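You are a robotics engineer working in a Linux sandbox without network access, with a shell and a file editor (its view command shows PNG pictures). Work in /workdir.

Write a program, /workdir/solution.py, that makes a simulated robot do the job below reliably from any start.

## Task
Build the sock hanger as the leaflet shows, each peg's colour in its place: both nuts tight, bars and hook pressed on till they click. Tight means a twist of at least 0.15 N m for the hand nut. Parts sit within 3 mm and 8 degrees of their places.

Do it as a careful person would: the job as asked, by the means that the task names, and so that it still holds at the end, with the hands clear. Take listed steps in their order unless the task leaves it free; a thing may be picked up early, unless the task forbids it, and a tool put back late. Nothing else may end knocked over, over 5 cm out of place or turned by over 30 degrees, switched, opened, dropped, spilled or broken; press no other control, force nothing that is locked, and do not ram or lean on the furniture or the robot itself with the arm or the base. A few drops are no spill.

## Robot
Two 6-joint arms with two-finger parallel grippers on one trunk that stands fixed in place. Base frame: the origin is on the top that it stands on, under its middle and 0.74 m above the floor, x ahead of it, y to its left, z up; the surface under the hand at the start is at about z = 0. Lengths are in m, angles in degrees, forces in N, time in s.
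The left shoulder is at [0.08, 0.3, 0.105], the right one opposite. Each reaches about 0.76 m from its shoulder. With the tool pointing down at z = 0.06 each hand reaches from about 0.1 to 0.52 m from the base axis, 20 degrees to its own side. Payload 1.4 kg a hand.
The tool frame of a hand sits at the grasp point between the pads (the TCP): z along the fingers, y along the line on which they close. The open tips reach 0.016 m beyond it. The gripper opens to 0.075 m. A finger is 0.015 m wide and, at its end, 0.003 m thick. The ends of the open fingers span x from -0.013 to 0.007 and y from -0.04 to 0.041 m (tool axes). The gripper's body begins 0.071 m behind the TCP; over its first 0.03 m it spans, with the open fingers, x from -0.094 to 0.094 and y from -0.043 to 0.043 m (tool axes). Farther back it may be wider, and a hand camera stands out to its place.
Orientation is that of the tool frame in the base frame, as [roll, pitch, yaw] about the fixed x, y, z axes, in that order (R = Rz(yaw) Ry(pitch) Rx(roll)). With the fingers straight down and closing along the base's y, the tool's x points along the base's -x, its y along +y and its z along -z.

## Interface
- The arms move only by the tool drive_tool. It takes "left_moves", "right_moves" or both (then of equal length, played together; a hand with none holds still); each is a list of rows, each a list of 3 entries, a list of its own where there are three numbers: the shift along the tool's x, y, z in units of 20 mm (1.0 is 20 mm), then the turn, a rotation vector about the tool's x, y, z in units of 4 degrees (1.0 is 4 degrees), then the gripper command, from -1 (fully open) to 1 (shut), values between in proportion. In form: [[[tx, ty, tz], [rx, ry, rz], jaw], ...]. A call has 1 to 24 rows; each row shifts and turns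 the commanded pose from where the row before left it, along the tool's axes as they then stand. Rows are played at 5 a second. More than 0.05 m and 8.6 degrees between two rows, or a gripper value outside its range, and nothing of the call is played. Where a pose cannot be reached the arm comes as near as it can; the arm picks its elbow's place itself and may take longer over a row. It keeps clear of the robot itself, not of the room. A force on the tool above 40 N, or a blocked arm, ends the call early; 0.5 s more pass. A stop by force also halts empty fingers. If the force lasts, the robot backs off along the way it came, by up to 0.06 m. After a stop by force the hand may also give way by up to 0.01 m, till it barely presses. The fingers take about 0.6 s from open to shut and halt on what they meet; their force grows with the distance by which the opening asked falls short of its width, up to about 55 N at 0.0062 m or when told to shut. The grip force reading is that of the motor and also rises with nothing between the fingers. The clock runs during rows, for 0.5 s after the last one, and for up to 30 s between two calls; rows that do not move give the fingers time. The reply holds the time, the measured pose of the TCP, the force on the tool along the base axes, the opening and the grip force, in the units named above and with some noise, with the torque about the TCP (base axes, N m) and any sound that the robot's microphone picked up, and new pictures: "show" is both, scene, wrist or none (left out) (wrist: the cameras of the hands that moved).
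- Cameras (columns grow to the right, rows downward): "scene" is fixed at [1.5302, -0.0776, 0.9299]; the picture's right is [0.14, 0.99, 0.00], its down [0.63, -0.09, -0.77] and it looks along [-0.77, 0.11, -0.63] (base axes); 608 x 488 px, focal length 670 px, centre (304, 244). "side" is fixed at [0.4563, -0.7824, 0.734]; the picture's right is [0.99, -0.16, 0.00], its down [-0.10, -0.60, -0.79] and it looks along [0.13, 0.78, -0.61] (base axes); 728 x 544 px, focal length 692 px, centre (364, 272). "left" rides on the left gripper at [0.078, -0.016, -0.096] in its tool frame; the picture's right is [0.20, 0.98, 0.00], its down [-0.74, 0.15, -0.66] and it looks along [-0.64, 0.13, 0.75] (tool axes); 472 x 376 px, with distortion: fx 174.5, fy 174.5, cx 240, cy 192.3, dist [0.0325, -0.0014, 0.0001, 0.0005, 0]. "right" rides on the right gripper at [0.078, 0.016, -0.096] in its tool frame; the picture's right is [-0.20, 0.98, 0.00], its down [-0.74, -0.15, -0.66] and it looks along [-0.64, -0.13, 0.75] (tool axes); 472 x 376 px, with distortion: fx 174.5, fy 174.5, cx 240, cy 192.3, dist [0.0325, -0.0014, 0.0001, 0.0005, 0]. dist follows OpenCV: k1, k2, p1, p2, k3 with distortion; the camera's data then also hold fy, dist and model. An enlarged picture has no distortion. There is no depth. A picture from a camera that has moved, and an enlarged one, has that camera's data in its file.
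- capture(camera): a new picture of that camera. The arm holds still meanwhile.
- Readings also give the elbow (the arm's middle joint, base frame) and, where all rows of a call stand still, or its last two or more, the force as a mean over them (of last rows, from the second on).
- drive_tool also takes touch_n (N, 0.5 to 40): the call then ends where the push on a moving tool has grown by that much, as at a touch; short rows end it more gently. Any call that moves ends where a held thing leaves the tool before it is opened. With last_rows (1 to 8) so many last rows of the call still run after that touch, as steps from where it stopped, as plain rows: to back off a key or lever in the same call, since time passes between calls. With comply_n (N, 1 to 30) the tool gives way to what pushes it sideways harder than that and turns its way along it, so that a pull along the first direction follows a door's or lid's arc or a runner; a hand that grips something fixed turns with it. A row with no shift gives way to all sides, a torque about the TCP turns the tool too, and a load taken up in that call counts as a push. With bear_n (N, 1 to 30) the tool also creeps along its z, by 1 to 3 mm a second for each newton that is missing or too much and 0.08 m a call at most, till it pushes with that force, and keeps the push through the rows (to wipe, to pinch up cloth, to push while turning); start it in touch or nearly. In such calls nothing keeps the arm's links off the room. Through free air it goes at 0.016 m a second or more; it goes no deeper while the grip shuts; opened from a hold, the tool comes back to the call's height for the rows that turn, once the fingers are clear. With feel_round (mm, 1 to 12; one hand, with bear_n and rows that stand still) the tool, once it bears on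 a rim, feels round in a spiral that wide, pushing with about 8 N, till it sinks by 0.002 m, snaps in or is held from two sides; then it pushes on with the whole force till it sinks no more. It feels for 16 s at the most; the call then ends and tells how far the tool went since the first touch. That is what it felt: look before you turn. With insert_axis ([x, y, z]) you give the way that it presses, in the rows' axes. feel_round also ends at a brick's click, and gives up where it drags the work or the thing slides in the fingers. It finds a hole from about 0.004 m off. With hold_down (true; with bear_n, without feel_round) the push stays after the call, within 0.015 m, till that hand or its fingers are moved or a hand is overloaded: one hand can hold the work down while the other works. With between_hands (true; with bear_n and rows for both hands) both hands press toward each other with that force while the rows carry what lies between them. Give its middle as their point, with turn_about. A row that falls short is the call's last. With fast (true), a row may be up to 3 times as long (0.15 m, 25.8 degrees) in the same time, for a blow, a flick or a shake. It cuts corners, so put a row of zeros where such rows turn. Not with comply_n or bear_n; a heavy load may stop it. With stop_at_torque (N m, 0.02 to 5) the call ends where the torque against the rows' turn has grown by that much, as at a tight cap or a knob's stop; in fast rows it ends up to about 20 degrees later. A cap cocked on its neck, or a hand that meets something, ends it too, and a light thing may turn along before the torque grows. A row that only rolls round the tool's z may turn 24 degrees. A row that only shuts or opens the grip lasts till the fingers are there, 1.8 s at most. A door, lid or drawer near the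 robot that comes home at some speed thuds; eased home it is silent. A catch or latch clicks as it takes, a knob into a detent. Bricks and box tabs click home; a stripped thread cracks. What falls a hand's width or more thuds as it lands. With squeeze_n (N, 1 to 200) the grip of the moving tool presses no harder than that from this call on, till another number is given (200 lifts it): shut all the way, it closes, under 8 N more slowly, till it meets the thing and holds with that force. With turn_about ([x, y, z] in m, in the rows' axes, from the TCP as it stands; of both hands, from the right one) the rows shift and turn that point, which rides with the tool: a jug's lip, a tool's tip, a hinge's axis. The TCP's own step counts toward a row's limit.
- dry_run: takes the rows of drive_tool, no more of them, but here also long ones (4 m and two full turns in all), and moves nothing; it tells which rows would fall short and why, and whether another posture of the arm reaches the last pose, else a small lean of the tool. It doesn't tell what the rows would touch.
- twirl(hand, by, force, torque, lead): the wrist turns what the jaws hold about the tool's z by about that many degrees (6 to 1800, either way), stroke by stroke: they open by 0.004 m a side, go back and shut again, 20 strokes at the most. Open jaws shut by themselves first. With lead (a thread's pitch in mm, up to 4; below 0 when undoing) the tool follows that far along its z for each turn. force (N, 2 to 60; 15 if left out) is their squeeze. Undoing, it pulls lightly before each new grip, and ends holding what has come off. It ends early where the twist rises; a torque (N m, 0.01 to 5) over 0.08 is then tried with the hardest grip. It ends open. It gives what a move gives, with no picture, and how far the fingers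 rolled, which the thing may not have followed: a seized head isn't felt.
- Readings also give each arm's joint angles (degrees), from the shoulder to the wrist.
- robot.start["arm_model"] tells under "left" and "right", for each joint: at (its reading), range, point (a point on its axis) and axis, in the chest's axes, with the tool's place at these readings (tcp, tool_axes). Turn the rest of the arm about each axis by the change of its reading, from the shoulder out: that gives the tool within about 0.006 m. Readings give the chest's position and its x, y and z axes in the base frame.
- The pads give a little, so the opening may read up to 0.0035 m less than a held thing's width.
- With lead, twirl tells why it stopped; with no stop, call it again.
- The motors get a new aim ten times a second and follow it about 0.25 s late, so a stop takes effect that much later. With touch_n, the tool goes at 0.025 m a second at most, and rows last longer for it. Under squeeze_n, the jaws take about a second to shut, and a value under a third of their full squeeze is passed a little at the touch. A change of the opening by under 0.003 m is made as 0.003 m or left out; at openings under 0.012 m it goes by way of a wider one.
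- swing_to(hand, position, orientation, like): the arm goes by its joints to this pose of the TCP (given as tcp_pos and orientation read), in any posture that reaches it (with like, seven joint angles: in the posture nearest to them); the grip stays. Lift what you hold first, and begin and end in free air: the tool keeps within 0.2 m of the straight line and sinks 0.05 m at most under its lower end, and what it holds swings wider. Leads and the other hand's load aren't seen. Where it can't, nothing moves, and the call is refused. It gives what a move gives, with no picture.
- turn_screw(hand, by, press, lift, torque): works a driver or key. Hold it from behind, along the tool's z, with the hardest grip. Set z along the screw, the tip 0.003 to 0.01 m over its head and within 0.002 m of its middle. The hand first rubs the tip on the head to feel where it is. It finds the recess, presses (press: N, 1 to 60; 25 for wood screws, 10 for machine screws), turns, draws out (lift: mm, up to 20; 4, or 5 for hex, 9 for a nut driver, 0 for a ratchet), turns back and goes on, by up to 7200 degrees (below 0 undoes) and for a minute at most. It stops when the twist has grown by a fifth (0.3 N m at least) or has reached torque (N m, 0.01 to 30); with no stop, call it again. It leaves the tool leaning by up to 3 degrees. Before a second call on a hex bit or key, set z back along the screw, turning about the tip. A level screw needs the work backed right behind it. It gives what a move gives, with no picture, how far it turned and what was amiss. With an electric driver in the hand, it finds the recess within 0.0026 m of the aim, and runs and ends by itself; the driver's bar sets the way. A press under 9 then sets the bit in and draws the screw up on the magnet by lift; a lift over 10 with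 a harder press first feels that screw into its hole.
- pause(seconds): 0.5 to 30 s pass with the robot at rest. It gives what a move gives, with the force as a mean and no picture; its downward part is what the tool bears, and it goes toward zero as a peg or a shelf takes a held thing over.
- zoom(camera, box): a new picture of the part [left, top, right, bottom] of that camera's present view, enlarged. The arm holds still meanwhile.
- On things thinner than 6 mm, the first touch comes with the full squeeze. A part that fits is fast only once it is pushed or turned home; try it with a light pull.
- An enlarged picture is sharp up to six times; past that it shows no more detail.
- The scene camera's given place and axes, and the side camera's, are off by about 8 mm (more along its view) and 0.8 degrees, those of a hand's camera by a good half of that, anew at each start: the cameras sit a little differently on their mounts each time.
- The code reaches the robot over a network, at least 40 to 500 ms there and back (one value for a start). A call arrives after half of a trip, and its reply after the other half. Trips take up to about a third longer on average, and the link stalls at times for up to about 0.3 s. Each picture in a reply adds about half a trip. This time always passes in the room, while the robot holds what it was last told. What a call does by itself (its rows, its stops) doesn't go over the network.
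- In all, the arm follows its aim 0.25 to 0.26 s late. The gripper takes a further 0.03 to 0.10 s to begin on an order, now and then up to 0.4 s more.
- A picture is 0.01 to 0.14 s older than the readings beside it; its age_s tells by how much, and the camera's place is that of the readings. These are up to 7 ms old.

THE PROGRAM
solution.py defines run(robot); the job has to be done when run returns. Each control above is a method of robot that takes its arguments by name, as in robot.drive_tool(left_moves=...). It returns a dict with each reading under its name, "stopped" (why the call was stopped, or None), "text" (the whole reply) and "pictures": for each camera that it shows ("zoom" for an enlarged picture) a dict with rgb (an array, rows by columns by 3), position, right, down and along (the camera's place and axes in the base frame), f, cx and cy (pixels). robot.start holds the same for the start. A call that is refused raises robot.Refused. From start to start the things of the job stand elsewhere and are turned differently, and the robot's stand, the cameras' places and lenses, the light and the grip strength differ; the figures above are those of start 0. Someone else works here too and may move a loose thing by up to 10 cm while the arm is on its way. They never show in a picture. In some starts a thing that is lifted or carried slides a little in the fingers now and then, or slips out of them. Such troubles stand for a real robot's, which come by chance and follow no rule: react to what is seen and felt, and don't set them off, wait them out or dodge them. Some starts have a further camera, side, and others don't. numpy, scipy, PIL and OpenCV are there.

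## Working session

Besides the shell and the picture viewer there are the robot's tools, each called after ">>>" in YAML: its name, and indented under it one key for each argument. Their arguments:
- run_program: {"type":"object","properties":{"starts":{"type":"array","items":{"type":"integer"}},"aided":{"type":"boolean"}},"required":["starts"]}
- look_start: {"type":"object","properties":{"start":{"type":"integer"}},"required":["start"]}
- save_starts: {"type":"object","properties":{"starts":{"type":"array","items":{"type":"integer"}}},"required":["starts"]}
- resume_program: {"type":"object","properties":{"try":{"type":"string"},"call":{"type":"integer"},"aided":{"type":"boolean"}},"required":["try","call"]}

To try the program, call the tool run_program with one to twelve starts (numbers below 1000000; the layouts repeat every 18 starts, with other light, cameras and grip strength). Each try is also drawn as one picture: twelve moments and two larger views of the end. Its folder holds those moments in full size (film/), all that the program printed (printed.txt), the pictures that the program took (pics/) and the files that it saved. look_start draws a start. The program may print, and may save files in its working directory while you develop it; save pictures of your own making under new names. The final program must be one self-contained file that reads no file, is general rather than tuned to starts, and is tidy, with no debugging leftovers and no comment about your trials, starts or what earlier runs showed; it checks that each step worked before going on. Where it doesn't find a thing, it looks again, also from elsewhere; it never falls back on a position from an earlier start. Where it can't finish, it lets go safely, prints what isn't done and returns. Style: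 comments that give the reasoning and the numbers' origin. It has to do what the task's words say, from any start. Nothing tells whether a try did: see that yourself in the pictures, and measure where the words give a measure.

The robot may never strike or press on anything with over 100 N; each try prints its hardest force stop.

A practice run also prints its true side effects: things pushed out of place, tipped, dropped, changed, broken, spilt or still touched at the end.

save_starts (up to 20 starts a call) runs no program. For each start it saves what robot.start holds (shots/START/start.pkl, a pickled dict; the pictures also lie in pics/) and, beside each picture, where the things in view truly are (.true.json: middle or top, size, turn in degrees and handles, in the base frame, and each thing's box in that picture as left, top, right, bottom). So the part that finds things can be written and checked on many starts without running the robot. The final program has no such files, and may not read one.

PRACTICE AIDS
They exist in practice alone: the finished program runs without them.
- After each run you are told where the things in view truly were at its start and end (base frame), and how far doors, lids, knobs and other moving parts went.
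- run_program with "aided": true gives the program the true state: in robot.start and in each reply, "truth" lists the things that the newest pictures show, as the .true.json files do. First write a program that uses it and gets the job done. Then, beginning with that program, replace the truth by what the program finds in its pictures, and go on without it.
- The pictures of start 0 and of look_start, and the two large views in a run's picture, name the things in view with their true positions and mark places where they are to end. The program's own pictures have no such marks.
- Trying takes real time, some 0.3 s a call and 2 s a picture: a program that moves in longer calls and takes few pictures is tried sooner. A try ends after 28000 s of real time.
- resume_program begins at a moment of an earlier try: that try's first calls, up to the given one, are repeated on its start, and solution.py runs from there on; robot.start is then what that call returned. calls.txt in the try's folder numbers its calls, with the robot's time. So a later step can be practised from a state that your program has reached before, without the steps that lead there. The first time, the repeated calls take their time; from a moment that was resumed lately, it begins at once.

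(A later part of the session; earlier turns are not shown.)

```bash
cd /workdir; cat src/70_cell.py; cat src/20_shape.py
```

```text
# ---------------------------------------------------------------- the workplace

def cube(middle, half):
    return np.asarray(middle) + np.array(list(np.ndindex(2, 2, 2))) * 2 * np.asarray(half) - half


def spaced(path, step):
    """The same path of joints in even steps."""
    done = np.r_[0, np.cumsum(np.linalg.norm(np.diff(path, axis=0) * (1, 1, 1, 0.6, 0.6, 0.4), axis=1) + 1e-9)]
    marks = np.linspace(0, done[-1], int(done[-1] / step) + 3)
    return np.transpose([np.interp(marks, done, column) for column in path.T])


def relaxed(path, faults):
    """Bends a path, like a taut string, away from where it has faults (Gauss-Newton)."""
    for turn in range(26):
        path = spaced(path, max(5 - 0.17 * turn, 2.2 - 0.02 * turn) * DEG)
        trials = path[1:-1, None] + 0.002 * np.eye(7, 6, -1)
        miss = faults(trials.reshape(-1, 6)).reshape(len(trials), 7, -1) + 4 * MM
        if turn > 15 and miss.max() < 2.5 * MM:
            break
        weight = (miss[:, :1] > 0) / np.sqrt(1 + np.sum(miss[:, :1] > 0, 2, keepdims=True))
        rates = (miss[:, 1:] - miss[:, :1]) / 0.002 * weight
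        bend = np.diff(np.eye(len(path)), 2, axis=0)
        tension = 0.002 * np.kron(bend.T @ bend + 0.01 * np.eye(len(path)), np.eye(6))[6:-6, 6:-6]
        pull = (rates @ (miss[:, :1] * weight).transpose(0, 2, 1)).ravel() + 0.002 * (bend.T @ bend @ path)[1:-1].ravel()
        step = np.linalg.solve(block_diag(*(rates @ rates.transpose(0, 2, 1))) + tension + 0.001 * np.eye(len(pull)), pull)
        path[1:-1] -= np.clip(step, -5 * DEG, 5 * DEG).reshape(-1, 6)
    return path


class Cell:
    """All that is known of the workplace, with the means to look at it and to move in it."""

    # Postures in which an arm is well out of the other one's way.
    HOME = {'left': np.array([-6, -25, 75, 76, 0, 0]) * DEG, 'right': np.array([-45, 20, 55, 80, 0, 0]) * DEG}

    def __init__(self, robot):
        self.robot, pictures = robot, robot.start['pictures']
        self.arms = [Arm(robot, side) for side in ('left', 'right')]
        self.fixed = [Camera(name, pictures[name], Frame(camera_pose(pictures[name]), spread((8, 8, 14), 0.8)))
                      for name in ('scene', 'side') if name in pictures]
        self.stand = [Frame(np.eye(4), shape=TRUNK_SHAPE, name='trunk')] + [arm.foot for arm in self.arms]
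        self.things, self.random = [], np.random.default_rng(0)

    def add(self, name, T, parent=ROOM):
        self.things.append(Frame(T, None, parent, SHAPES[name], name))
        return self.things[-1]

    def other(self, arm):
        return self.arms[arm is self.arms[0]]

    def kit(self):
        return [thing for thing in self.things if thing.name != 'leaflet']

    def scene(self):
        return self.things + self.stand + [body for arm in self.arms for body in arm.bodies()]

    # --- looking

    def snap(self, camera, points=None):
        """An enlarged picture of the region that holds these points (the whole view if left out)."""
        arm = next((arm for arm in self.arms if arm.camera is camera), None)
        if arm and crook(arm.q) < 40 * DEG:
            self.robot.pause(seconds=0.8)  # an outstretched arm quivers after a move
        box = [0, 0, *map(int, camera.size)] if points is None else camera.box_round(points)
        picture = self.robot.zoom(camera=camera.name, box=box)['pictures']['zoom']
        if arm:
            q = arm.kin.joints(camera_pose(picture) @ inv(arm.told_mount))
            arm.set_joints(q if np.all(np.abs(q - arm.q) < 2 * DEG) else arm.q)
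        return View(picture, camera.frame)

    def refit_tray(self):
        """The tray slides a little under side loads, and more if something catches on it."""
        region = apply(self.tray.T, cube((0, 0, 0.06), (0.3, 0.12, 0.06)))
        views = [self.snap(camera, region) for camera in self.fixed]
        for doubt, tries in ((4, 1), (15, 4), (40, 6)):
            self.tray.cov = standing(doubt, doubt / 4)
            fit = Fit(views, self.kit(), self.scene(), [self.tray]).solve(tries)
            say('tray', pose_step(fit.priors[0], self.tray.T) * MMD)
            if fit.agrees():
                return
            fit.undo()

    def fit(self, shots, free, bodies, attempts=4):
        """Takes pictures (each shot is a camera and a region), and fits the `free` frames to them, and with
        these the cameras and hands concerned. If the views don't bear that out, it waits till all is still
        and tries harder with new ones, then looks whether the tray has slid, then doubts the hands."""
        views = [self.snap(*shot) for shot in shots]
        eyes = [view.eye for view in views]
        arms = {arm: arm.cov for arm in self.arms if any(arm.hand in frame.chain() for frame in eyes + bodies)}
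        free = [arm.hand for arm in arms] + [camera.frame for camera in self.fixed if camera.frame in eyes] + free
        unsure = any(np.trace(arm.hand.cov[:3, :3]) > (8 * MM) ** 2 for arm in arms)
        for attempt in range(attempts if arms else 2):
            if attempt == 1:
                self.robot.pause(seconds=1.5)
                views = [self.snap(*shot) for shot in shots]
            if attempt == 2:
                self.refit_tray()
            if attempt == 3:
                views = views + [self.snap(arm.camera) for arm in arms if arm.camera.frame in eyes]
                for arm in arms:
                    arm.trust(arm.cov + arm.first_cov)
            fit = Fit(views, bodies, self.scene(), free).solve(5 if attempt or unsure else 1)
            if fit.agrees():
                return fit
            fit.undo()
        for arm, cov in arms.items():
            arm.trust(cov)
        return fit

    def keep(self, fit, body=None, least=0.4):
        """Undoes a fit that is not borne out or doesn't show the body. Else the hands and the fixed cameras
        are calibrated by it, though not beyond some tenths of a millimetre, as the shapes have their faults."""
        if not (fit.agrees() and fit.shows(body, least)):
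            fit.undo()
            return False
        for arm in self.arms:
            if arm.hand in fit.free:
                info = np.linalg.inv(fit.cov_of(arm.hand) + spread(0.25, 0.1)) + 0.02 * np.linalg.inv(arm.hand.cov)
                arm.learn_place(fit.priors[fit.free.index(arm.hand)], np.linalg.inv(info))
        for camera in self.fixed:
            if camera.frame in fit.free:
                camera.frame.cov = fit.cov_of(camera.frame) + spread((0.3, 0.3, 1), 0.02)
        return True

    def find_mount(self, arm):
        """The fingers, open and nearly shut, show where the camera truly sits on the hand."""
        for opening in (FULL_OPENING, 0.02):
            arm.set_jaws(opening)
            tips = np.concatenate([apply(finger.world(), cube((-0.02, 0, -0.012), (0.032, 0.014, 0.034))) for finger in arm.fingers])
            fit = Fit([self.snap(arm.camera, tips)], arm.fingers, self.scene(), [arm.camera.frame]).solve()
            if fit.support()[0] < 0.4:
                fit.undo()
                return False
            arm.camera.frame.cov = fit.cov + spread(0.4, 0.1)
        return True

    # --- moving

    def gaps(self, arm, joints, opening, ignore=(), load=None, reach=0.03):
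        """The gap from each point of an arm and its load to all else, for a batch of true joints."""
        tools, links = arm.layout(joints)
        skin = arm.skin(opening)
        if load is not None:
            skin = np.r_[skin, apply(load.T, SKINS[load.name])]
        points = skin @ tools[:, :3, :3].transpose(0, 2, 1) + tools[:, None, :3, 3]
        shoulder, upper = links[:, :1], unit(links[:, 3:4] - links[:, :1])
        along = np.clip(np.sum((points - shoulder) * upper, 2, keepdims=True), 0, UPPER_ARM)
        own = np.linalg.norm(points - shoulder - along * upper, axis=2) - LINK_RADIUS - 8 * MM
        of_skin = np.minimum(np.minimum(points[..., 2], own), reach)
        of_links = np.full(links.shape[:2], reach + LINK_RADIUS)
        low, high = points.min(1), points.max(1)
        for body in self.scene():
            if body in ignore or body is arm.load or body in arm.bodies():
                continue
            T = body.world()
            corners = apply(T, cube(body.shape.middle, (body.shape.high - body.shape.low) / 2))
            near = np.nonzero(np.all((high > corners.min(0) - reach) & (low < corners.max(0) + reach), 1))[0]
            if len(near):
                of_skin[near] = np.minimum(of_skin[near], body.shape.gap(apply(inv(T), points[near]), reach))
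            if body is not arm.foot and corners[:, 2].max() > 0.135:
                of_links = np.minimum(of_links, body.shape.gap(apply(inv(T), links), reach + LINK_RADIUS))
        if load is not None and load.shape.radius > 0.15:
            T = tools @ load.T
            of_links = np.minimum(of_links, load.shape.gap((links - T[:, None, :3, 3]) @ T[:, :3, :3], reach + LINK_RADIUS))
        return np.c_[of_skin, of_links - LINK_RADIUS]

    def route(self, arm, goal, opening, room, lean=math.pi):
        """A path of true joints that keeps `room` from things (near its ends, what these have)
        and leans the hand by no more than `lean`."""
        start = arm.joints()
        ends = np.array([start, goal])
        had, tips = self.gaps(arm, ends, opening, load=arm.load, reach=room), arm.kin.tool(ends)
        play = min(4 * DEG, *arm.kin.margin(ends))

        def faults(joints):
            """By how much each demand is missed, in metres or, for angles, as an arc of 0.2 m."""
            tools = arm.kin.tool(joints)
            away = np.linalg.norm(tools[:, None, :3, 3] - tips[:, :3, 3], axis=2)
            need = np.minimum(room, (had.min(1) - 4 * MM + 0.12 * away).min(1))
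            leaning = np.arccos(np.clip((tools[:, :3, :3] @ tips[0, 2, :3])[:, 2], -1, 1))
            return np.c_[need[:, None] - self.gaps(arm, joints, opening, load=arm.load, reach=room + 6 * MM),
                         0.2 * (leaning - lean), 0.2 * (play - 2 * DEG - arm.kin.margin(joints))]

        # Drawing the shoulder back raises the hand from any posture.
        arches = [np.array([start, start - back, goal - back, goal]) for back in np.outer((0, 6, 12, 22), np.eye(6)[1] * DEG)]
        for k, arch in enumerate(arches + arches[::-1]):
            path = spaced(arch if k < len(arches) else relaxed(arch, faults), 1.5 * DEG)
            if all(faults(path[i::5]).max() < max(MM, (k - 3) * 0.13 * had.min()) for i in range(min(5, len(path)))):
                return path
        raise Trouble(f'no free way for the {arm.side} arm')

    def travel(self, arm, T, opening=None, pace=1.0, room=0.018, lean=math.pi):
        goal = arm.joints(T) if np.ndim(T) == 2 else T
        if arm.kin.margin(goal) < -3 * DEG:
            raise Trouble(f'out of the {arm.side} arm\'s reach')
        path = self.route(arm, goal, max(arm.width, opening or 0), room, lean)
        if opening is not None:
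            arm.jaw = 1 - 2 * opening / FULL_OPENING
        reply = arm.follow(path, pace)
        if reply['stopped']:
            raise Trouble(f'the {arm.side} arm was stopped: {reply["stopped"]}')

    def rest(self, arm):
        if np.abs(arm.joints() - self.HOME[arm.side]).max() > 3 * DEG:
            self.travel(arm, self.HOME[arm.side])

# ---------------------------------------------------------------- shapes

# Surface colours as the cameras show them in even light (RGB).
PAINT = {'mat': (69, 70, 74), 'table': (195, 192, 184), 'white': (215, 215, 218),
         'teal': (45, 145, 145), 'wood': (165, 122, 72), 'orange': (215, 130, 45),
         'brass': (170, 135, 40), 'grey': (126, 129, 136), 'blue': (40, 95, 190),
         'yellow': (195, 168, 40), 'red': (180, 42, 46), 'black': (26, 26, 27),
         'steel': (105, 105, 108), 'hole': (35, 25, 20), 'paper': (205, 203, 200),
         'clear': (0, 0, 0)}  # clear things are in the arms' way, but hide nothing
PAINTS = list(PAINT)


class Solid:
    """A convex piece between two like polygons, with its edges rounded by `r`.
    `lines` says which edges are looked for in pictures: all, the outline or none."""

    def __init__(self, low, high, paint, r=0.0, lines='all'):
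        low, high = np.asarray(low, float), np.asarray(high, float)
        n, nxt = len(low), np.roll(np.arange(len(low)), -1)
        self.corners = np.r_[low, high]
        middle = self.corners.mean(0)
        normals = unit(np.r_[np.cross(high[nxt] - low, high - low[nxt]),
                             [np.cross(ring - middle, ring[nxt] - middle).sum(0) for ring in (low, high)]])
        centres = np.r_[(low + low[nxt] + high + high[nxt]) / 4, [low.mean(0), high.mean(0)]]
        normals *= np.sign(np.sum(normals * (centres - middle), 1))[:, None]
        self.planes = np.c_[normals, (self.corners @ normals.T).max(0) + r]
        sides = normals[:n]
        self.a, self.b = np.r_[low, high, low[nxt]], np.r_[low[nxt], high[nxt], high[nxt]]
        self.n1 = np.r_[sides, sides, sides]
        self.n2 = np.r_[np.tile(normals[n], (n, 1)), np.tile(normals[n + 1], (n, 1)), sides[nxt]]
        self.ball = np.r_[middle, np.linalg.norm(self.corners - middle, axis=1).max() + r]
        self.paint, self.r, self.lines = PAINTS.index(paint), r, lines


def oblong(x, y, z):
    return [(x[0], y[0], z), (x[1], y[0], z), (x[1], y[1], z), (x[0], y[1], z)]


def about(middle, width):
    return middle - width / 2, middle + width / 2


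def box(x, y, z, paint, r=0.0, lines='all'):
    """A box over the given ranges (mm)."""
    x, y, z = (np.array([min(span) + r, max(span) - r]) * MM for span in (x, y, z))
    return Solid(oblong(x, y, z[0]), oblong(x, y, z[1]), paint, r * MM, lines)


def taper(x0, y0, z0, x1, y1, z1, paint, lines='all'):
    """A piece that runs from one oblong to another (mm)."""
    return Solid(np.array(oblong(x0, y0, z0)) * MM, np.array(oblong(x1, y1, z1)) * MM, paint, 0.0, lines)


def rod(a, b, radius, paint, end_radius=None, sides=20, lines='all'):
    """A round piece from point a to point b (mm)."""
    a, b = np.array(a, float), np.array(b, float)
    axis = unit(b - a)
    e1 = unit(np.cross(axis, (0.0, 1.0, 0.0) if abs(axis[1]) < 0.9 else (1.0, 0.0, 0.0)))
    angles = np.arange(sides) * 2 * math.pi / sides
    ring = np.outer(np.cos(angles), e1) + np.outer(np.sin(angles), np.cross(axis, e1))
    ring *= 2 / (1 + math.cos(math.pi / sides))
    return Solid((a + radius * ring) * MM, (b + (end_radius or radius) * ring) * MM, paint, 0.0, lines)


class Shape:
    """Solids gathered into arrays, for casting rays, measuring gaps and drawing edges."""

    def __init__(self, solids):
        self.solids = solids
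        most = max(len(s.planes) for s in solids)
        self.planes = np.array([s.planes[np.arange(most) % len(s.planes)] for s in solids])
        self.balls = np.array([s.ball for s in solids])
        self.paints = np.array([s.paint for s in solids])
        self.a, self.b, self.n1, self.n2 = (np.concatenate([getattr(s, key) for s in solids])
                                            for key in ('a', 'b', 'n1', 'n2'))
        self.owner = np.concatenate([np.full(len(s.a), i) for i, s in enumerate(solids)])
        self.r = np.array([s.r for s in solids])[self.owner]
        lines = np.array([s.lines for s in solids])[self.owner]
        self.drawn = lines != 'none'
        self.sharp = (lines == 'all') & (np.sum(self.n1 * self.n2, 1) < math.cos(35 * DEG))
        self.corners = np.concatenate([s.corners for s in solids])
        self.low, self.high = self.corners.min(0) - self.r.max(), self.corners.max(0) + self.r.max()
        self.middle, self.radius = (self.low + self.high) / 2, np.linalg.norm(self.high - self.low) / 2

    def cast(self, origin, rays, skip=None):
        """Distance to, and paint of, the first solid on each unit ray (inf and -1 for none)."""
        to_ball = self.balls[:, :3] - origin
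        along = rays @ to_ball.T
        near = (np.sum(to_ball ** 2, 1) - along ** 2 < self.balls[:, 3] ** 2) & (along > -self.balls[:, 3])
        near &= self.paints != PAINTS.index('clear')
        if skip is not None:
            near[np.arange(len(rays)), skip] = False
        ray, solid = np.nonzero(near)
        room = (self.planes[:, :, 3] - self.planes[:, :, :3] @ origin)[solid]
        rate = np.einsum('kpi,ki->kp', self.planes[solid, :, :3], rays[ray])
        at = room / np.where(np.abs(rate) < 1e-9, 1e-9, rate)
        enter = np.where(rate <= -1e-9, at, -np.inf).max(1)
        hit = (enter < np.where(rate > -1e-9, at, np.inf).min(1)) & (enter > 0)
        order = np.argsort(-enter[hit])
        distance, paint = np.full(len(rays), np.inf), np.full(len(rays), -1)
        distance[ray[hit][order]] = enter[hit][order]
        paint[ray[hit][order]] = self.paints[solid[hit][order]]
        return distance, paint

    def gap(self, points, reach=0.05):
        """Distance of each point from the shape, somewhat short near corners; `reach` at most."""
        flat = points.reshape(-1, 3)
        out = np.full(len(flat), reach)
        close = np.nonzero(np.all((flat > self.low - reach) & (flat < self.high + reach), 1))[0]
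        flat = flat[close].T
        for solid in self.solids if len(close) else ():
            out[close] = np.minimum(out[close], (solid.planes[:, :3] @ flat - solid.planes[:, 3:]).max(0))
        return out.reshape(points.shape[:-1])

    def lowest(self, up):
        """The height of the lowest point along a direction."""
        return min((solid.corners @ up).min() - solid.r for solid in self.solids)

    def skin(self, spacing):
        """Points on the surface, about `spacing` apart, the corners among them."""
        points = []
        for solid in self.solids:
            low, high = np.split(solid.corners, 2)
            count = int(np.linalg.norm(high - low, axis=1).max() / spacing) + 2
            rings = [low + t * (high - low) for t in np.linspace(0, 1, count)]
            for cap in (low, high):
                count = int(np.linalg.norm(cap - cap.mean(0), axis=1).max() / spacing) + 2
                rings += [cap.mean(0) + t * (cap - cap.mean(0)) for t in np.linspace(0, 1, count)[:-1]]
            for ring in rings:
                for a, b in zip(ring, np.roll(ring, 1, 0)):
                    points.append(np.linspace(a, b, int(np.linalg.norm(b - a) / spacing) + 1, endpoint=False))
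        points = np.concatenate(points)
        points = points[np.argsort(-np.linalg.norm(points - self.middle, axis=1))]
        points = points[self.gap(points) > -self.r.max() - 0.5 * MM]
        return points[np.unique(np.floor(points / (0.8 * spacing)), axis=0, return_index=True)[1]]
```

```bash
cd /workdir; cat src/60_arm.py; cat dev/hooks.py; cat dev/e28.py; cat dev/replay.py
```

```text
# ---------------------------------------------------------------- the arms

class Trouble(Exception):
    """A step did not work out."""


class Camera:
    def __init__(self, name, picture, frame):
        self.name, self.frame = name, frame
        self.f, self.centre = picture['f'], np.array([picture['cx'], picture['cy']])
        self.size = np.array(np.shape(picture['rgb'])[1::-1])

    def box_round(self, points):
        """The part of the picture that holds these points, in the picture's own shape."""
        local = apply(inv(self.frame.world()), points)
        pixels = np.clip(self.centre + self.f * local[:, :2] / np.maximum(local[:, 2:], 0.01), 0, self.size)
        half = self.size / 2 * np.clip(np.max(np.ptp(pixels, axis=0) / self.size), 1 / 6, 1)
        middle = np.clip((pixels.min(0) + pixels.max(0)) / 2, half, self.size - half)
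        return [int(round(v)) for v in (*(middle - half), *(middle + half))]


class Arm:
    """Joint vectors come in three kinds: as aimed (`aim`), as read (`q`), and as they truly are.
    Friction parts the first two; offsets, sag and play part the last two."""

    STIFFNESS = np.array([80, 80, 80, 10, 10, 10])  # N m a radian, from pressing on the mat
    MASSES = np.array([1.3, 0.85, 0.8, 0.8])  # kg, rough: the three links and the hand
    # How far a joint's aim is ahead of it, when it comes to rest going back and going forth.
    LAG = np.array([[-0.25, -1.3, -0.7, -0.64, -0.37, -0.25], [0.25, 0.75, 0.42, 0.22, 0.31, 0.25]]) * DEG
    BAND = (LAG[1] - LAG[0]) / 2
    SCATTER = np.array([0.1, 0.13, 0.4, 0.38, 0.1, 0.1]) * DEG  # how much that differs from move to move
    BASE, OFFSET, SAG, SLACK, PLAY = (slice(i, i + 6) for i in range(0, 30, 6))
    SLACK_SIZE = np.array([0.135, 0.01, 0.01, 0.01, 0.06, 0.05]) * DEG  # weight takes it up in the middle joints
    PLAY_SIZE = np.array([0.1, 0.15, 0.2, 0.3, 0.25, 0.25]) * DEG
    ERROR_SIZES = np.r_[np.array([14, 8, 4]) * MM, np.array([0.4, 0.5, 1]) * DEG, np.array([0.5, 0.7, 0.7, 3, 1.8, 2.8]) * DEG,
                        np.array([0.01, 0.1, 0.15, 0.8, 0.8, 0.8]) * DEG, 0.5 * SLACK_SIZE, PLAY_SIZE]

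    def __init__(self, robot, side):
        start, self.robot, self.side = robot.start, robot, side
        self.kin = Kinematics(start['arm_model'][side], start['chest position'])
        if side == 'right':
            self.kin.low[0] = -48 * DEG  # any farther, the hand is past the table's edge, among things that aren't mapped
        self.errors, self.slack = np.zeros(30), np.zeros(6)
        self.errors[self.SLACK] = self.SLACK_SIZE
        self.errors[self.SAG] = np.array([0, 0.1, 0.15, 0.6, 0.6, 0.6]) * DEG
        self.lag, self.lag_var = self.LAG.copy(), np.tile(0.3 * self.BAND, (2, 1)) ** 2

        self.hand = Frame(self.tool_reading(start), name=side)
        self.told_mount = inv(self.hand.T) @ camera_pose(start['pictures'][side])
        self.camera = Camera(side, start['pictures'][side], Frame(self.told_mount.copy(), spread(5, 0.5), self.hand))
        self.palm = Frame(np.eye(4), None, self.hand, palm_shape(self.told_mount), 'palm')
        self.palm_skin = self.palm.shape.skin(16 * MM)
        self.extremes = np.concatenate([self.palm.shape.solids[0].corners[4:], self.palm.shape.solids[-1].corners[::2]])
        self.fingers = [Frame(np.eye(4), None, self.hand, FINGER_SHAPES[s], 'finger') for s in (-1, 1)]
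        self.links = [Frame(np.eye(4), shape=shape, name='link') for shape in LINK_SHAPES]
        self.foot = Frame(shift(*self.kin.base), shape=FOOT_SHAPE, name='foot')
        self.aim, self.jaw, self.load, self.held = None, -1.0, None, 0.0
        self.bear()

        # The hand is degrees off its reading; yet pointing down straight ahead, its tips are off by millimetres only.
        self.q = self.seen_at = self.kin.joints(self.hand.T) * (0, 1, 1, 1, 0, 0)
        cov, rates = np.diag(self.ERROR_SIZES ** 2), self.error_rates()[:3]
        self.cov = self.first_cov = cov - cov @ rates.T @ np.linalg.solve(rates @ cov @ rates.T + (7 * MM) ** 2 * np.eye(3), rates @ cov)
        self.strayed = 0.0
        self.read(start)

    def bodies(self):
        return [self.palm] + self.fingers + self.links

    # --- where the hand truly is

    def bear(self, force=(0, 0, 0), point=(0, 0, 0)):
        """From now on the joints are aimed so as to stand a force (base axes) at a point of the tool."""
        self.outer = np.array(force, float), np.array(point, float)

    def outer_torques(self, q):
        force, point = self.outer
        return force @ self.kin.jacobian(q, apply(self.kin.tool(q), point))[:3]

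    def strength(self, q, point):
        """How hard a point of the tool can press down. A joint that is aimed 23 degrees past its place
        counts as blocked, and the robot stops at 40 N, which its reading reaches some newtons early."""
        levers = self.kin.jacobian(q, apply(self.kin.tool(q), point))[2]
        return min(34.0, 20 * DEG / np.abs(levers / self.STIFFNESS).max())

    def torques(self, q):
        T, points, axes = self.kin.chain(q)
        centres = np.r_[(points[1:4] + points[2:5]) / 2, [apply(T, (-0.035, 0, -0.1))]]
        weights = np.einsum('jk,jmk->jm', axes, np.cross(centres - points[:, None], -9.81 * UP)) * self.MASSES
        return np.sum(weights * (np.arange(4) >= np.array([0, 0, 1, 2, 3, 3])[:, None]), 1) + self.outer_torques(q)

    def bend(self, q, way=0):
        """True joints less read ones. In its gear's slack a joint lags the way that it last went."""
        return (self.errors[self.OFFSET] + self.errors[self.PLAY] + self.errors[self.SAG] * self.torques(q)
                - self.errors[self.SLACK] * np.where(way, way, self.slack))

    def base(self):
        return step_pose(shift(*self.kin.base), self.errors[self.BASE]) @ shift(*-self.kin.base)

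    def joints(self, tools=None):
        """True joints for true tool poses (the present one if left out)."""
        return self.kin.joints(inv(self.base()) @ (self.hand.T if tools is None else tools))

    def reading_for(self, true, way=0):
        return true - self.bend(true - self.bend(self.q), way)

    def error_rates(self):
        """How the hand moves, along its own axes, with each of the errors."""
        true = self.q + self.bend(self.q)
        T, J = self.kin.tool(true), self.kin.jacobian(true)
        base = np.eye(6)
        base[:3, 3:] = np.cross(np.eye(3), T[:3, 3] - self.kin.base).T
        return np.kron(np.eye(2), T[:3, :3].T) @ np.c_[base, J, J * self.torques(self.q), -J * self.slack, J]

    def set_joints(self, q):
        # What the other errors leave over holds for some 20 degrees round the posture of the last look.
        strayed = max(self.strayed, np.abs(q - self.seen_at).max())
        scale = np.ones(30)
        scale[self.PLAY] = kept = math.exp((self.strayed - strayed) / (20 * DEG))
        moved = np.abs(q - self.q).max() > 0.1 * DEG
        self.errors, self.cov, self.strayed = self.errors * scale, self.cov * np.outer(scale, scale), strayed
        self.cov[self.PLAY, self.PLAY] += np.diag(self.PLAY_SIZE ** 2) * (1 - kept ** 2 + 0.04 * moved)
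        self.slack = np.clip(self.slack + (q - self.q) / self.SLACK_SIZE, -1, 1)
        self.q = q
        self.place()

    def place(self):
        T, points, axes = self.kin.chain(self.q + self.bend(self.q))
        H = self.error_rates()
        self.hand.T, self.hand.cov = self.base() @ T, H @ self.cov @ H.T + spread(0.05, 0.02)
        for link, a, b in zip(self.links, points[1:], points[2:]):
            link.T = self.base() @ pose(np.c_[np.cross(axes[1], unit(b - a)), axes[1], unit(b - a)], a)

    def learn_place(self, before, cov):
        """Takes a fitted pose of the hand (it was thought at `before`) into the errors."""
        gain = self.cov @ self.error_rates().T @ np.linalg.inv(self.hand.cov)
        fitted = self.hand.T
        self.cov = self.cov - gain @ (self.hand.cov - cov) @ gain.T
        self.errors = self.errors + gain @ pose_step(before, fitted)
        self.place()
        self.errors[self.PLAY] += np.nan_to_num(self.joints(fitted) - self.joints())
        self.seen_at, self.strayed = self.q, 0.0
        self.place()

    def trust(self, cov):
        self.cov = cov
        self.place()

    def tool_reading(self, reply):
        angles = Rotation.from_euler('xyz', reply[self.side + '_orientation'], degrees=True)
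        return pose(angles.as_matrix(), reply[self.side + '_tcp_pos'])

    def read(self, reply):
        # The tool's pose is told ten times finer than the joint angles are.
        q = self.kin.joints(self.tool_reading(reply))
        told = self.kin.from_reading(reply[self.side + '_joint angles'])
        self.set_joints(q if np.all(np.abs(q - told) < 0.5 * DEG) else told)
        self.width, self.force = reply[self.side + '_grip_width'], np.array(reply[self.side + '_wrist_force'])
        self.torque = np.array(reply[self.side + '_wrist_torque'])
        for finger, side in zip(self.fingers, (-1, 1)):
            finger.T = shift(y=side * self.width / 2)

    # --- the arm as an obstacle

    def skin(self, opening):
        return np.concatenate([self.palm_skin] + [FINGER_SKINS[s] + (0, s * opening / 2, 0) for s in (-1, 1)])

    def layout(self, joints):
        """Tool poses, and points along the links, for a batch of true joints."""
        tools, points, _ = self.kin.chain(joints)
        parts = np.linspace(0, 1, 6)[:, None, None, None]
        along = points[:, 1:4] + parts * (points[:, 2:5] - points[:, 1:4])
        return self.base() @ tools, apply(self.base(), np.moveaxis(along, 0, 1).reshape(len(tools), -1, 3))

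    # --- moving

    def raised(self, T, height):
        """A tool pose lifted by the shoulder alone. Unlike a straight lift, this is never out of reach."""
        out, base = unit((apply(T, -TCP_FROM_WRIST) - self.kin.base) * (1, 1, 0)), shift(*self.kin.base)
        return base @ pose(rot_exp(np.cross(out, UP) * height / (out @ (T[:3, 3] - self.kin.base)))) @ inv(base) @ T

    def hover(self, T):
        """Where the open fingers are clear of what they hold at T."""
        return self.raised(T @ shift(z=-0.008), 0.022)

    def aim_for(self, q, way=0):
        """The aim that brings the readings to q, for joints that come moving this way (-1, 0 or 1)."""
        back, forth = self.lag
        return q + (back + forth + way * (forth - back)) / 2 - self.outer_torques(q) / self.STIFFNESS

    def learn_lag(self, before, way):
        """Each joint that was sent one way shows how far it trails that way (a Kalman filter for each)."""
        self.lag_var += min(1.0, 0.003 + np.abs(self.q - before).max() / (60 * DEG)) * (0.15 * self.BAND) ** 2
        if self.aim is not None:
            gain = self.lag_var / (self.lag_var + self.SCATTER ** 2) * (np.array([[-1], [1]]) == way)
            miss = np.clip(self.aim - self.aim_for(self.q, way), -3 * self.SCATTER, 3 * self.SCATTER)
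            self.lag = np.clip(self.lag + gain * miss, self.LAG - self.BAND, self.LAG + self.BAND)
            self.lag_var *= 1 - gain

    def swing(self, aim):
        """Sets the joints' aim outright, whatever it was before."""
        T = self.kin.tool(aim)
        reply = self.robot.swing_to(hand=self.side, position=T[:3, 3].tolist(), like=self.kin.to_reading(aim),
                                    orientation=Rotation.from_matrix(T[:3, :3]).as_euler('xyz', degrees=True).tolist())
        self.aim = aim
        return self.took(reply)

    def regain_aim(self):
        """Rows start from the aim, so a lost one is set anew; failing that, it is close to the readings."""
        if self.aim is None:
            with contextlib.suppress(self.robot.Refused):
                self.swing(self.aim_for(self.q))
        if self.aim is None:
            self.aim = self.aim_for(self.q)

    def took(self, reply):
        self.read(reply)
        if reply['stopped'] or any(key.startswith(self.side + ' hand out of reach') for key in reply):
            self.aim = None  # the robot has changed the aim, and doesn't tell to what
        if self.load is not None and ('left the tool' in str(reply['stopped']) or self.width < min(2 * MM, self.held - MM)):
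            part, self.load = self.load, None
            part.T, part.parent = part.world(), ROOM
            self.bear()
            raise Trouble(f'the {part.name} slipped from the fingers')
        return reply

    def nudge(self, T, free=True):
        """One step to a tool pose, each joint aimed past its mark by what friction holds back.
        A joint that is right already is aimed at its place, where friction keeps it."""
        true = self.joints(T)
        if self.kin.margin(true) < -6 * DEG:
            raise Trouble(f'out of the {self.side} arm\'s reach')
        before, step = self.q, self.reading_for(true) - self.q
        way = np.sign(step) * (np.abs(step) > 0.3 * self.SCATTER)
        try:
            reply = self.swing(self.aim_for(self.reading_for(true, way), way))
        except self.robot.Refused as refusal:
            raise Trouble(f'the {self.side} arm would not move ({refusal})')
        self.learn_lag(before, way * free)
        return reply

    def settle(self, T, within=1.5 * MM, tries=6):
        """Nudges till the TCP is this close to a pose along each axis; every step scatters a little."""
        for _ in range(tries):
            turn = np.linalg.norm(pose_step(self.hand.T, T)[3:])
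            if np.all(np.abs(T[:3, 3] - self.hand.T[:3, 3]) < within) and turn < 1.5 * DEG:
                break
            self.nudge(T)

    def play(self, aims, **options):
        """Plays joint aims as rows; an aim that is the present one holds still."""
        self.regain_aim()
        aims = list(aims)
        while True:
            tools = self.kin.tool(np.array([self.aim] + aims))
            steps = [np.round(pose_step(a, b), 9) for a, b in zip(tools, tools[1:])]
            long = [np.linalg.norm(s[:3]) > 0.049 or np.linalg.norm(s[3:]) > 8.5 * DEG for s in steps]
            if not any(long):
                break
            i = long.index(True)
            aims.insert(i, (([self.aim] + aims)[i] + aims[i]) / 2)
        rows = [[(s[:3] / 0.02).tolist(), (s[3:] / (4 * DEG)).tolist(), float(self.jaw)] for s in steps]
        for first in range(0, len(rows), 24):
            try:
                reply = self.robot.drive_tool(**{self.side + '_moves': rows[first:first + 24]}, **options)
            except self.robot.Refused as refusal:
                raise Trouble(f'the {self.side} arm would not move ({refusal})')
            self.aim = aims[:first + 24][-1]
            self.took(reply)
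            if self.aim is None:
                break
        return reply

    def follow(self, path, pace=1.0, free=True, **options):
        """Goes along a dense path of true joints, easing in and out."""
        tools = self.kin.tool(path)
        steps = np.array([pose_step(a, b) for a, b in zip(tools, tools[1:])])
        cost = np.maximum(np.linalg.norm(steps[:, :3], axis=1) / 0.038, np.linalg.norm(steps[:, 3:], axis=1) / (6.5 * DEG))
        done = np.r_[0, np.cumsum(np.maximum(cost, np.abs(np.diff(path, axis=0)).max(1) / (9 * DEG)) + 1e-9)] / pace
        count = 2
        while True:
            speed = np.minimum(1, np.minimum(0.45 * np.arange(1, count + 1), 0.3 * np.arange(count, 0, -1)))
            if speed.sum() >= done[-1]:
                break
            count += 1
        marks = np.cumsum(speed) / speed.sum() * done[-1]
        before, way, aims = self.q, np.zeros(6), []
        stuck = before
        for true in np.transpose([np.interp(marks, done, column) for column in path.T]):
            want = self.reading_for(true)
            way = np.where(np.abs(want - stuck) > 0.15 * DEG, np.sign(want - stuck), way)
            stuck = np.where(np.abs(want - stuck) > 0.15 * DEG, want, stuck)
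            aims.append(np.clip(self.aim_for(self.reading_for(true, way), way), self.kin.low, self.kin.high))
        reply = self.play(aims, **options)
        self.slack = np.where(way, way, self.slack)
        self.place()
        self.learn_lag(before, way * free)
        return reply

    def line(self, A, B):
        """True joints along the straight way between two tool poses."""
        step = pose_step(A, B)
        count = int(max(np.linalg.norm(step[:3]) / 0.012, np.linalg.norm(step[3:]) / (3 * DEG))) + 2
        return self.joints(np.array([step_pose(A, part * step) for part in np.linspace(0, 1, count)]))

    def slide(self, T, pace=0.6, **options):
        path = self.line(self.hand.T, T)
        if self.kin.margin(path).min() < -6 * DEG:
            raise Trouble(f'out of the {self.side} arm\'s reach')
        return self.follow(path, pace, **options)

    def set_jaws(self, opening, squeeze=None):
        self.jaw = float(np.clip(1 - 2 * opening / FULL_OPENING, -1, 1))
        self.regain_aim()
        return self.play([self.aim], **({'squeeze_n': squeeze} if squeeze else {}))


# ================= DEV HOOKS =================
import pickle,time,traceback
np.set_printoptions(precision=2,suppress=True,linewidth=190)
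LOG=[]; FITS=[]; MMD=np.array([1e3]*3+[1/DEG]*3)
KIT=pose(rot_z(-45*DEG),(0.5165,-0.0075,0))
def at(u,v,z,a=0): return KIT@pose(rot_z(a*DEG),np.array([u,v,z])*MM)
def kp(u,v,z,heading,tilt,roll=0): return KIT@pose(pointing(heading*DEG,tilt*DEG,roll*DEG),np.array([u,v,z])*MM)
class Spy:
    me=None
    def __init__(s,robot): s.r=robot; s.start=robot.start; s.Refused=robot.Refused; s.n=0; s.t=robot.start.get('time',0); s.note={}; Spy.me=s; s.cell=None
    def __getattr__(s,name):
        if name.startswith('__'): raise AttributeError(name)
        f=getattr(s.r,name)
        def g(**kw):
            r=f(**kw); s.n+=1; s.t=r.get('time',s.t)
            rec={k:v for k,v in r.items() if k!='pictures'}
            rec['pictures']={c:{k:v for k,v in p.items() if k!='rgb'} for c,p in (r.get('pictures') or {}).items()}
            for p in (r.get('pictures') or {}).values(): p['call']=s.n
            LOG.append((s.n,name,kw,rec,dict(s.note,wall=time.time())))
            if r.get('stopped'): say('STOPPED',name,r['stopped'])
            extra=[k for k in r if k not in KNOWN and name!='zoom']
            extra=[k for k in extra if not k.startswith('stop')]
            if extra: say('EXTRA',{k:r[k] for k in extra})
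            return r
        return g
    def save(s):
        pickle.dump(({k:v for k,v in s.start.items() if k!='pictures'},LOG,FITS),open('log.pkl','wb'))
KNOWN={'stopped','text','time','pictures','chest position','chest axes','truth'}|{h+'_'+k for h in('left','right') for k in('tcp_pos','orientation','wrist_force','wrist_torque','grip_width','grasp_force','joint angles','elbow','mean force')}|{h+" joints allow a turn about the tool's z of" for h in('left','right')}
LINES=[]
def say(*a):
    LINES.append(f'[{Spy.me.n} {Spy.me.t:.0f}s] '+' '.join(str(x) for x in a))
_vinit=View.__init__
def _vi(self,picture,eye):
    _vinit(self,picture,eye); self.call=picture.get('call',0); self.pic={k:v for k,v in picture.items() if k!='rgb'}
View.__init__=_vi
_solve=Fit.solve
def _fs(self,tries=1):
    t=time.process_time(); _solve(self,tries)
    FITS.append(dict(n=Spy.me.n,views=[(v.call,v.pic,v.eye.world()) for v in self.views],bodies=[(b.name,b.world(),b in self.bodies,b in self.free) for b in self.scene],
        sup={(v.call,self.scene.index(b)):(float(h.mean()) if len(h) else 0,len(h)) for (v,b),h in self.matched.items()},free=[(f.name,f.world(),np.sqrt(np.diag(self.cov_of(f)))) for f in self.free],strayed=self.strayed(),
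        arms={a.side:(a.q.copy(),a.hand.T.copy(),a.camera.frame.T.copy(),a.width) for a in Spy.me.cell.arms} if Spy.me.cell else {},cpu=time.process_time()-t,note=dict(Spy.me.note)))
    st=self.strayed().reshape(-1,6)*MMD
    say('fit',len(FITS)-1,'%.2f/%d'%self.support()+('' if self.agrees() else ' BAD'+str([round(self.support(None,v)[0],2) for v in self.views]))+(' x%d'%tries if tries>1 else ''),' '.join(f'{f.name or "cam"}:{np.linalg.norm(x[:3]):.1f},{np.linalg.norm(x[3:]):.1f}'+('(%.2f/%d)'%self.support(f) if f.shape is not None else '') for f,x in zip(self.free,st)),'cpu%.1f'%FITS[-1]['cpu'])
    return self
Fit.solve=_fs
def guarded(fn,tail=25):
    def run(robot):
        rb=Spy(robot)
        try: fn(rb)
        except Exception: say(traceback.format_exc()[-900:])
        finally:
            rb.save(); open('trace.txt','w').write('\n'.join(LINES)+'\n'); print('\n'.join(LINES[-tail:] if tail else [l for l in LINES if '] fit ' not in l][-12:]))
    return run
ROW=[['blue','yellow','yellow','blue','blue'],['yellow','red','blue','yellow','red']]
def known_survey(rb):
    c=TOP()(rb); rb.cell=c
    c.tray=c.add('tray',KIT.copy()); c.spine=c.add('spine',at(0,0,88))
    for i in range(4): c.add('bar',at(222.7+41*i,0,20))
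    for r in (0,1):
        for i in range(5): c.add(ROW[r][i],at(RACK_ROWS[r],46*(i-2),76))
    c.add('nut',at(30,100,8)); c.add('nut',at(-30,100,8)); c.add('post',at(-335.3,55,8,90)); c.add('hook',at(-335.2,-85,8))
    for t in c.things[1:]: t.T=inv(KIT)@t.T; t.parent=c.tray
    V=[View(rb.start['pictures'][k.name],k.frame) for k in c.fixed]; refs=list(c.things)
    c.leaflet=L=c.add('leaflet',at(-74,-173,0)); L.cov=spread((12,8,.01),(.01,.01,5))
    for v in V: c.keep(Fit([v],refs,c.scene(),[v.eye]).solve())
    best=None
    for a in (-8,-4,0,4,8):
        for u in (-60,-75,-90):
            L.T=at(u,-175,0,a); L.cov=spread((6,6,.01),(.01,.01,2)); f=Fit(V,[L],c.scene(),[L]); _solve(f); s=f.support()[0]
            if best is None or s>best[0]: best=(s,L.T)
    L.T=best[1]; say('leaflet',round(best[0],2),pose_step(KIT,L.T)*MMD)
    return c
def who(c,a,q,w,load=None):
    S=c.scene(); g0=c.gaps(a,q[None],w,ignore=S,load=load,reach=.03).min(); out={'own':round(g0*1e3,1)} if g0<.0299 else {}
    for b in S:
        g=c.gaps(a,q[None],w,ignore=[x for x in S if x is not b],load=load,reach=.03).min()
        if g<g0-1e-6: out[b.name+str(S.index(b))]=round(g*1e3,1)
    return {k:float(v) for k,v in out.items()}
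_route=Cell.route
def _rt(self,arm,goal,opening,*a):
    t=time.process_time()
    try: return _route(self,arm,goal,opening,*a)
    except Trouble:
        for q in (arm.joints(),goal): say('noroute',q/DEG,who(self,arm,q,opening,arm.load))
        raise
    finally:
        if time.process_time()-t>2: say('route cpu %.1f'%(time.process_time()-t))
Cell.route=_rt
import io,base64,zlib
def _shared():
    d={'shape:'+k:v for k,v in SHAPES.items()}; d.update({'fs%d'%k:v for k,v in FINGER_SHAPES.items()}); d.update({'ls%d'%k:v for k,v in enumerate(LINK_SHAPES)})
    d.update(foot=FOOT_SHAPE,trunk=TRUNK_SHAPE,robot=Spy.me,room=ROOM,unknown=UNKNOWN_SHAPE); d.update({'cls:'+k:v for k,v in globals().items() if isinstance(v,type) and v.__module__==Cell.__module__}); return d
def checkpoint(c,name):
    ids={id(v):k for k,v in _shared().items()}
    class P(pickle.Pickler):
        def persistent_id(s,o): return ids.get(id(o))
    f=io.BytesIO(); P(f,4).dump((Spy.me.n,c)); open(f'cp_{name}.pkl','wb').write(zlib.compress(f.getvalue())); say('checkpoint',name)
def restore(rb):
    sh=_shared()
    class U(pickle.Unpickler):
        def persistent_load(s,k): return sh[k]
    rb.n,c=U(io.BytesIO(zlib.decompress(base64.b64decode(CHECKPOINT)))).load(); rb.cell=c
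    for a in c.arms:
        if len(a.errors)==24:
            C=np.diag(np.r_[np.zeros(18),(.5*a.SLACK_SIZE)**2,np.zeros(6)]); ix=np.r_[0:18,24:30]; C[np.ix_(ix,ix)]=a.cov; a.cov=C; a.errors=np.r_[a.errors[:18],a.SLACK_SIZE,a.errors[18:]]; a.slack=np.zeros(6)
    c.__class__=TOP()
    for t in c.things[1:]:
        if t.parent is None: t.parent=ROOM
    c.tray.parent=ROOM; c.arms[1].kin.low[0]=-48*DEG
    if not hasattr(c,'fast'): c.fast=set(); c.colours=COLOURS
    if not hasattr(c,'ends'): c.ends={t:[Station(t.parent,pose(rot_z(k*math.pi),t.T[:3,3]*(1,1,t.name!='bar')),.01,.003) for k in (0,1)] for t in c.things if t.parent not in (ROOM,c.tray)}
    for a in c.arms:
        a.held=getattr(a,'held',0); a.extremes=np.concatenate([a.palm.shape.solids[0].corners[4:], a.palm.shape.solids[-1].corners[::2]])
        if not hasattr(a,'first_cov'): a.first_cov=np.diag(a.ERROR_SIZES**2)
        if not hasattr(a,'lag_var'): a.lag,a.lag_var,a.seen_at,a.strayed=a.LAG.copy(),np.tile(0.3*a.BAND,(2,1))**2,a.q,0.0
    if type(rb.r).__name__=='Mock': rb.r.adopt(c)
    return c
def TOP(): return globals().get('Job') or Handling
def names(c,n): return [t for t in c.things if t.name==n]
def truth(rb,name):
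    for e in LOG[::-1]:
        if 'truth' in e[3]: return [t for t in e[3]['truth'] if name in str(t.get('name'))]

def tilt(T): return round(math.degrees(math.acos(-T[2,2]))),round(math.degrees(math.atan2(T[1,2],T[0,2]))),(apply(T,(.006,0,.016))*1e3).round()

def stages(c,first=None,last=None,skip=()):
    N='ready read parked staged loose bars post nut1 nut2 blue yellow red back hook end'.split(); S=[(n,f) for n,(w,f) in zip(N,c.steps())]
    for n,f in S[N.index(first) if first else 0:N.index(last)+1 if last else None]:
        if n not in skip: t=time.process_time(); f(); checkpoint(c,n); say('cpu',round(time.process_time()-t))
def main(rb):
    c=Job(rb); rb.cell=c
    stages(c)
run=guarded(main,2)
"""Replays a logged run offline: calls get the logged replies, whatever their arguments."""
import sys,os,glob,json,pickle
os.chdir('/workdir')
exec(compile(''.join(open(f).read() for f in sorted(glob.glob('src/*.py'))+['dev/hooks.py']),'/tmp/all.py','exec'))
open('/tmp/all.py','w').write(''.join(open(f).read() for f in sorted(glob.glob('src/*.py'))+['dev/hooks.py']))
sys.path.insert(0,'/workdir/dev')
from montage import montage
class End(BaseException): pass
def rgb(f): return cv2.imread(f)[:,:,::-1].copy()
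class Replay:
    class Refused(Exception): pass
    def __init__(s,d,upto=10**9):
        s.d=d=d if '/' in d else 'runs/'+d; S,s.log,s.fits=pickle.load(open(d+'/log.pkl','rb')); s.i=0; s.upto=upto
        S['pictures']={os.path.basename(f)[4:-4]:dict(json.load(open(f[:-4]+'.json')),rgb=rgb(f)) for f in glob.glob(d+'/pics/000_*.png')}
        s.start=S
        fs=sorted(glob.glob(d+'/pics/*_zoom.png'),key=lambda f:int(os.path.basename(f).split('_')[0])); ns=[e[0] for e in s.log if e[1]=='zoom']
        s.files=dict(zip(ns,fs[len(fs)-len(ns):]))
    def seek(s,n): s.i=[e[0] for e in s.log].index(n+1)
    def __getattr__(s,name):
        if name.startswith('__'): raise AttributeError(name)
        def g(**kw):
            if s.i>=len(s.log) or s.log[s.i][0]>s.upto: raise End('end of log')
            n,nm,k,r,note=s.log[s.i]
            if nm!=name or k.get('camera')!=kw.get('camera'): raise End(f'diverged at {n}: logged {nm} {k.get("camera")}, asked {name} {kw.get("camera")}')
            s.i+=1; r=dict(r)
            if nm=='zoom': r['pictures']={'zoom':dict(r['pictures']['zoom'],rgb=rgb(s.files[n]))}
            return r
        return g
def replay(d,cpname=None,upto=10**9):
    global CHECKPOINT
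    LINES.clear(); LOG.clear(); FITS.clear()
    r=Replay(d,upto); rb=Spy(r)
    if cpname:
        CHECKPOINT=base64.b64encode(open(cpname if '/' in cpname else f'{r.d}/cp_{cpname}.pkl','rb').read()); c=restore(rb)
        if rb.n<r.log[-1][0]: r.seek(rb.n)
    else: c=Job(rb); rb.cell=c
    return c
def checkpoint(c,name): pass
def overlay(view,bodies,scene,scale=1,spacing=3):
    im=cv2.resize(view.rgb[:,:,::-1].copy(),None,fx=scale,fy=scale,interpolation=cv2.INTER_CUBIC)
    scene=[b for b in scene if view.shows(b)]
    for b in bodies:
        if not view.shows(b): continue
        o=Outline(view,b,scene,spacing/scale)
        for (u,v),pl in zip(o.start,o.plain):
            im[min(int((v+.5)*scale),im.shape[0]-1),min(int((u+.5)*scale),im.shape[1]-1)]=(0,255,0) if pl else (255,0,255)
    return im
def put(a,q,w=None):
    q=a.joints(q) if np.ndim(q)==2 else q
    a.q=a.reading_for(q); a.q=a.reading_for(q); a.place()
    if w is not None:
        a.width=w
        for f,s in zip(a.fingers,(-1,1)): f.T=shift(y=s*w/2)
```

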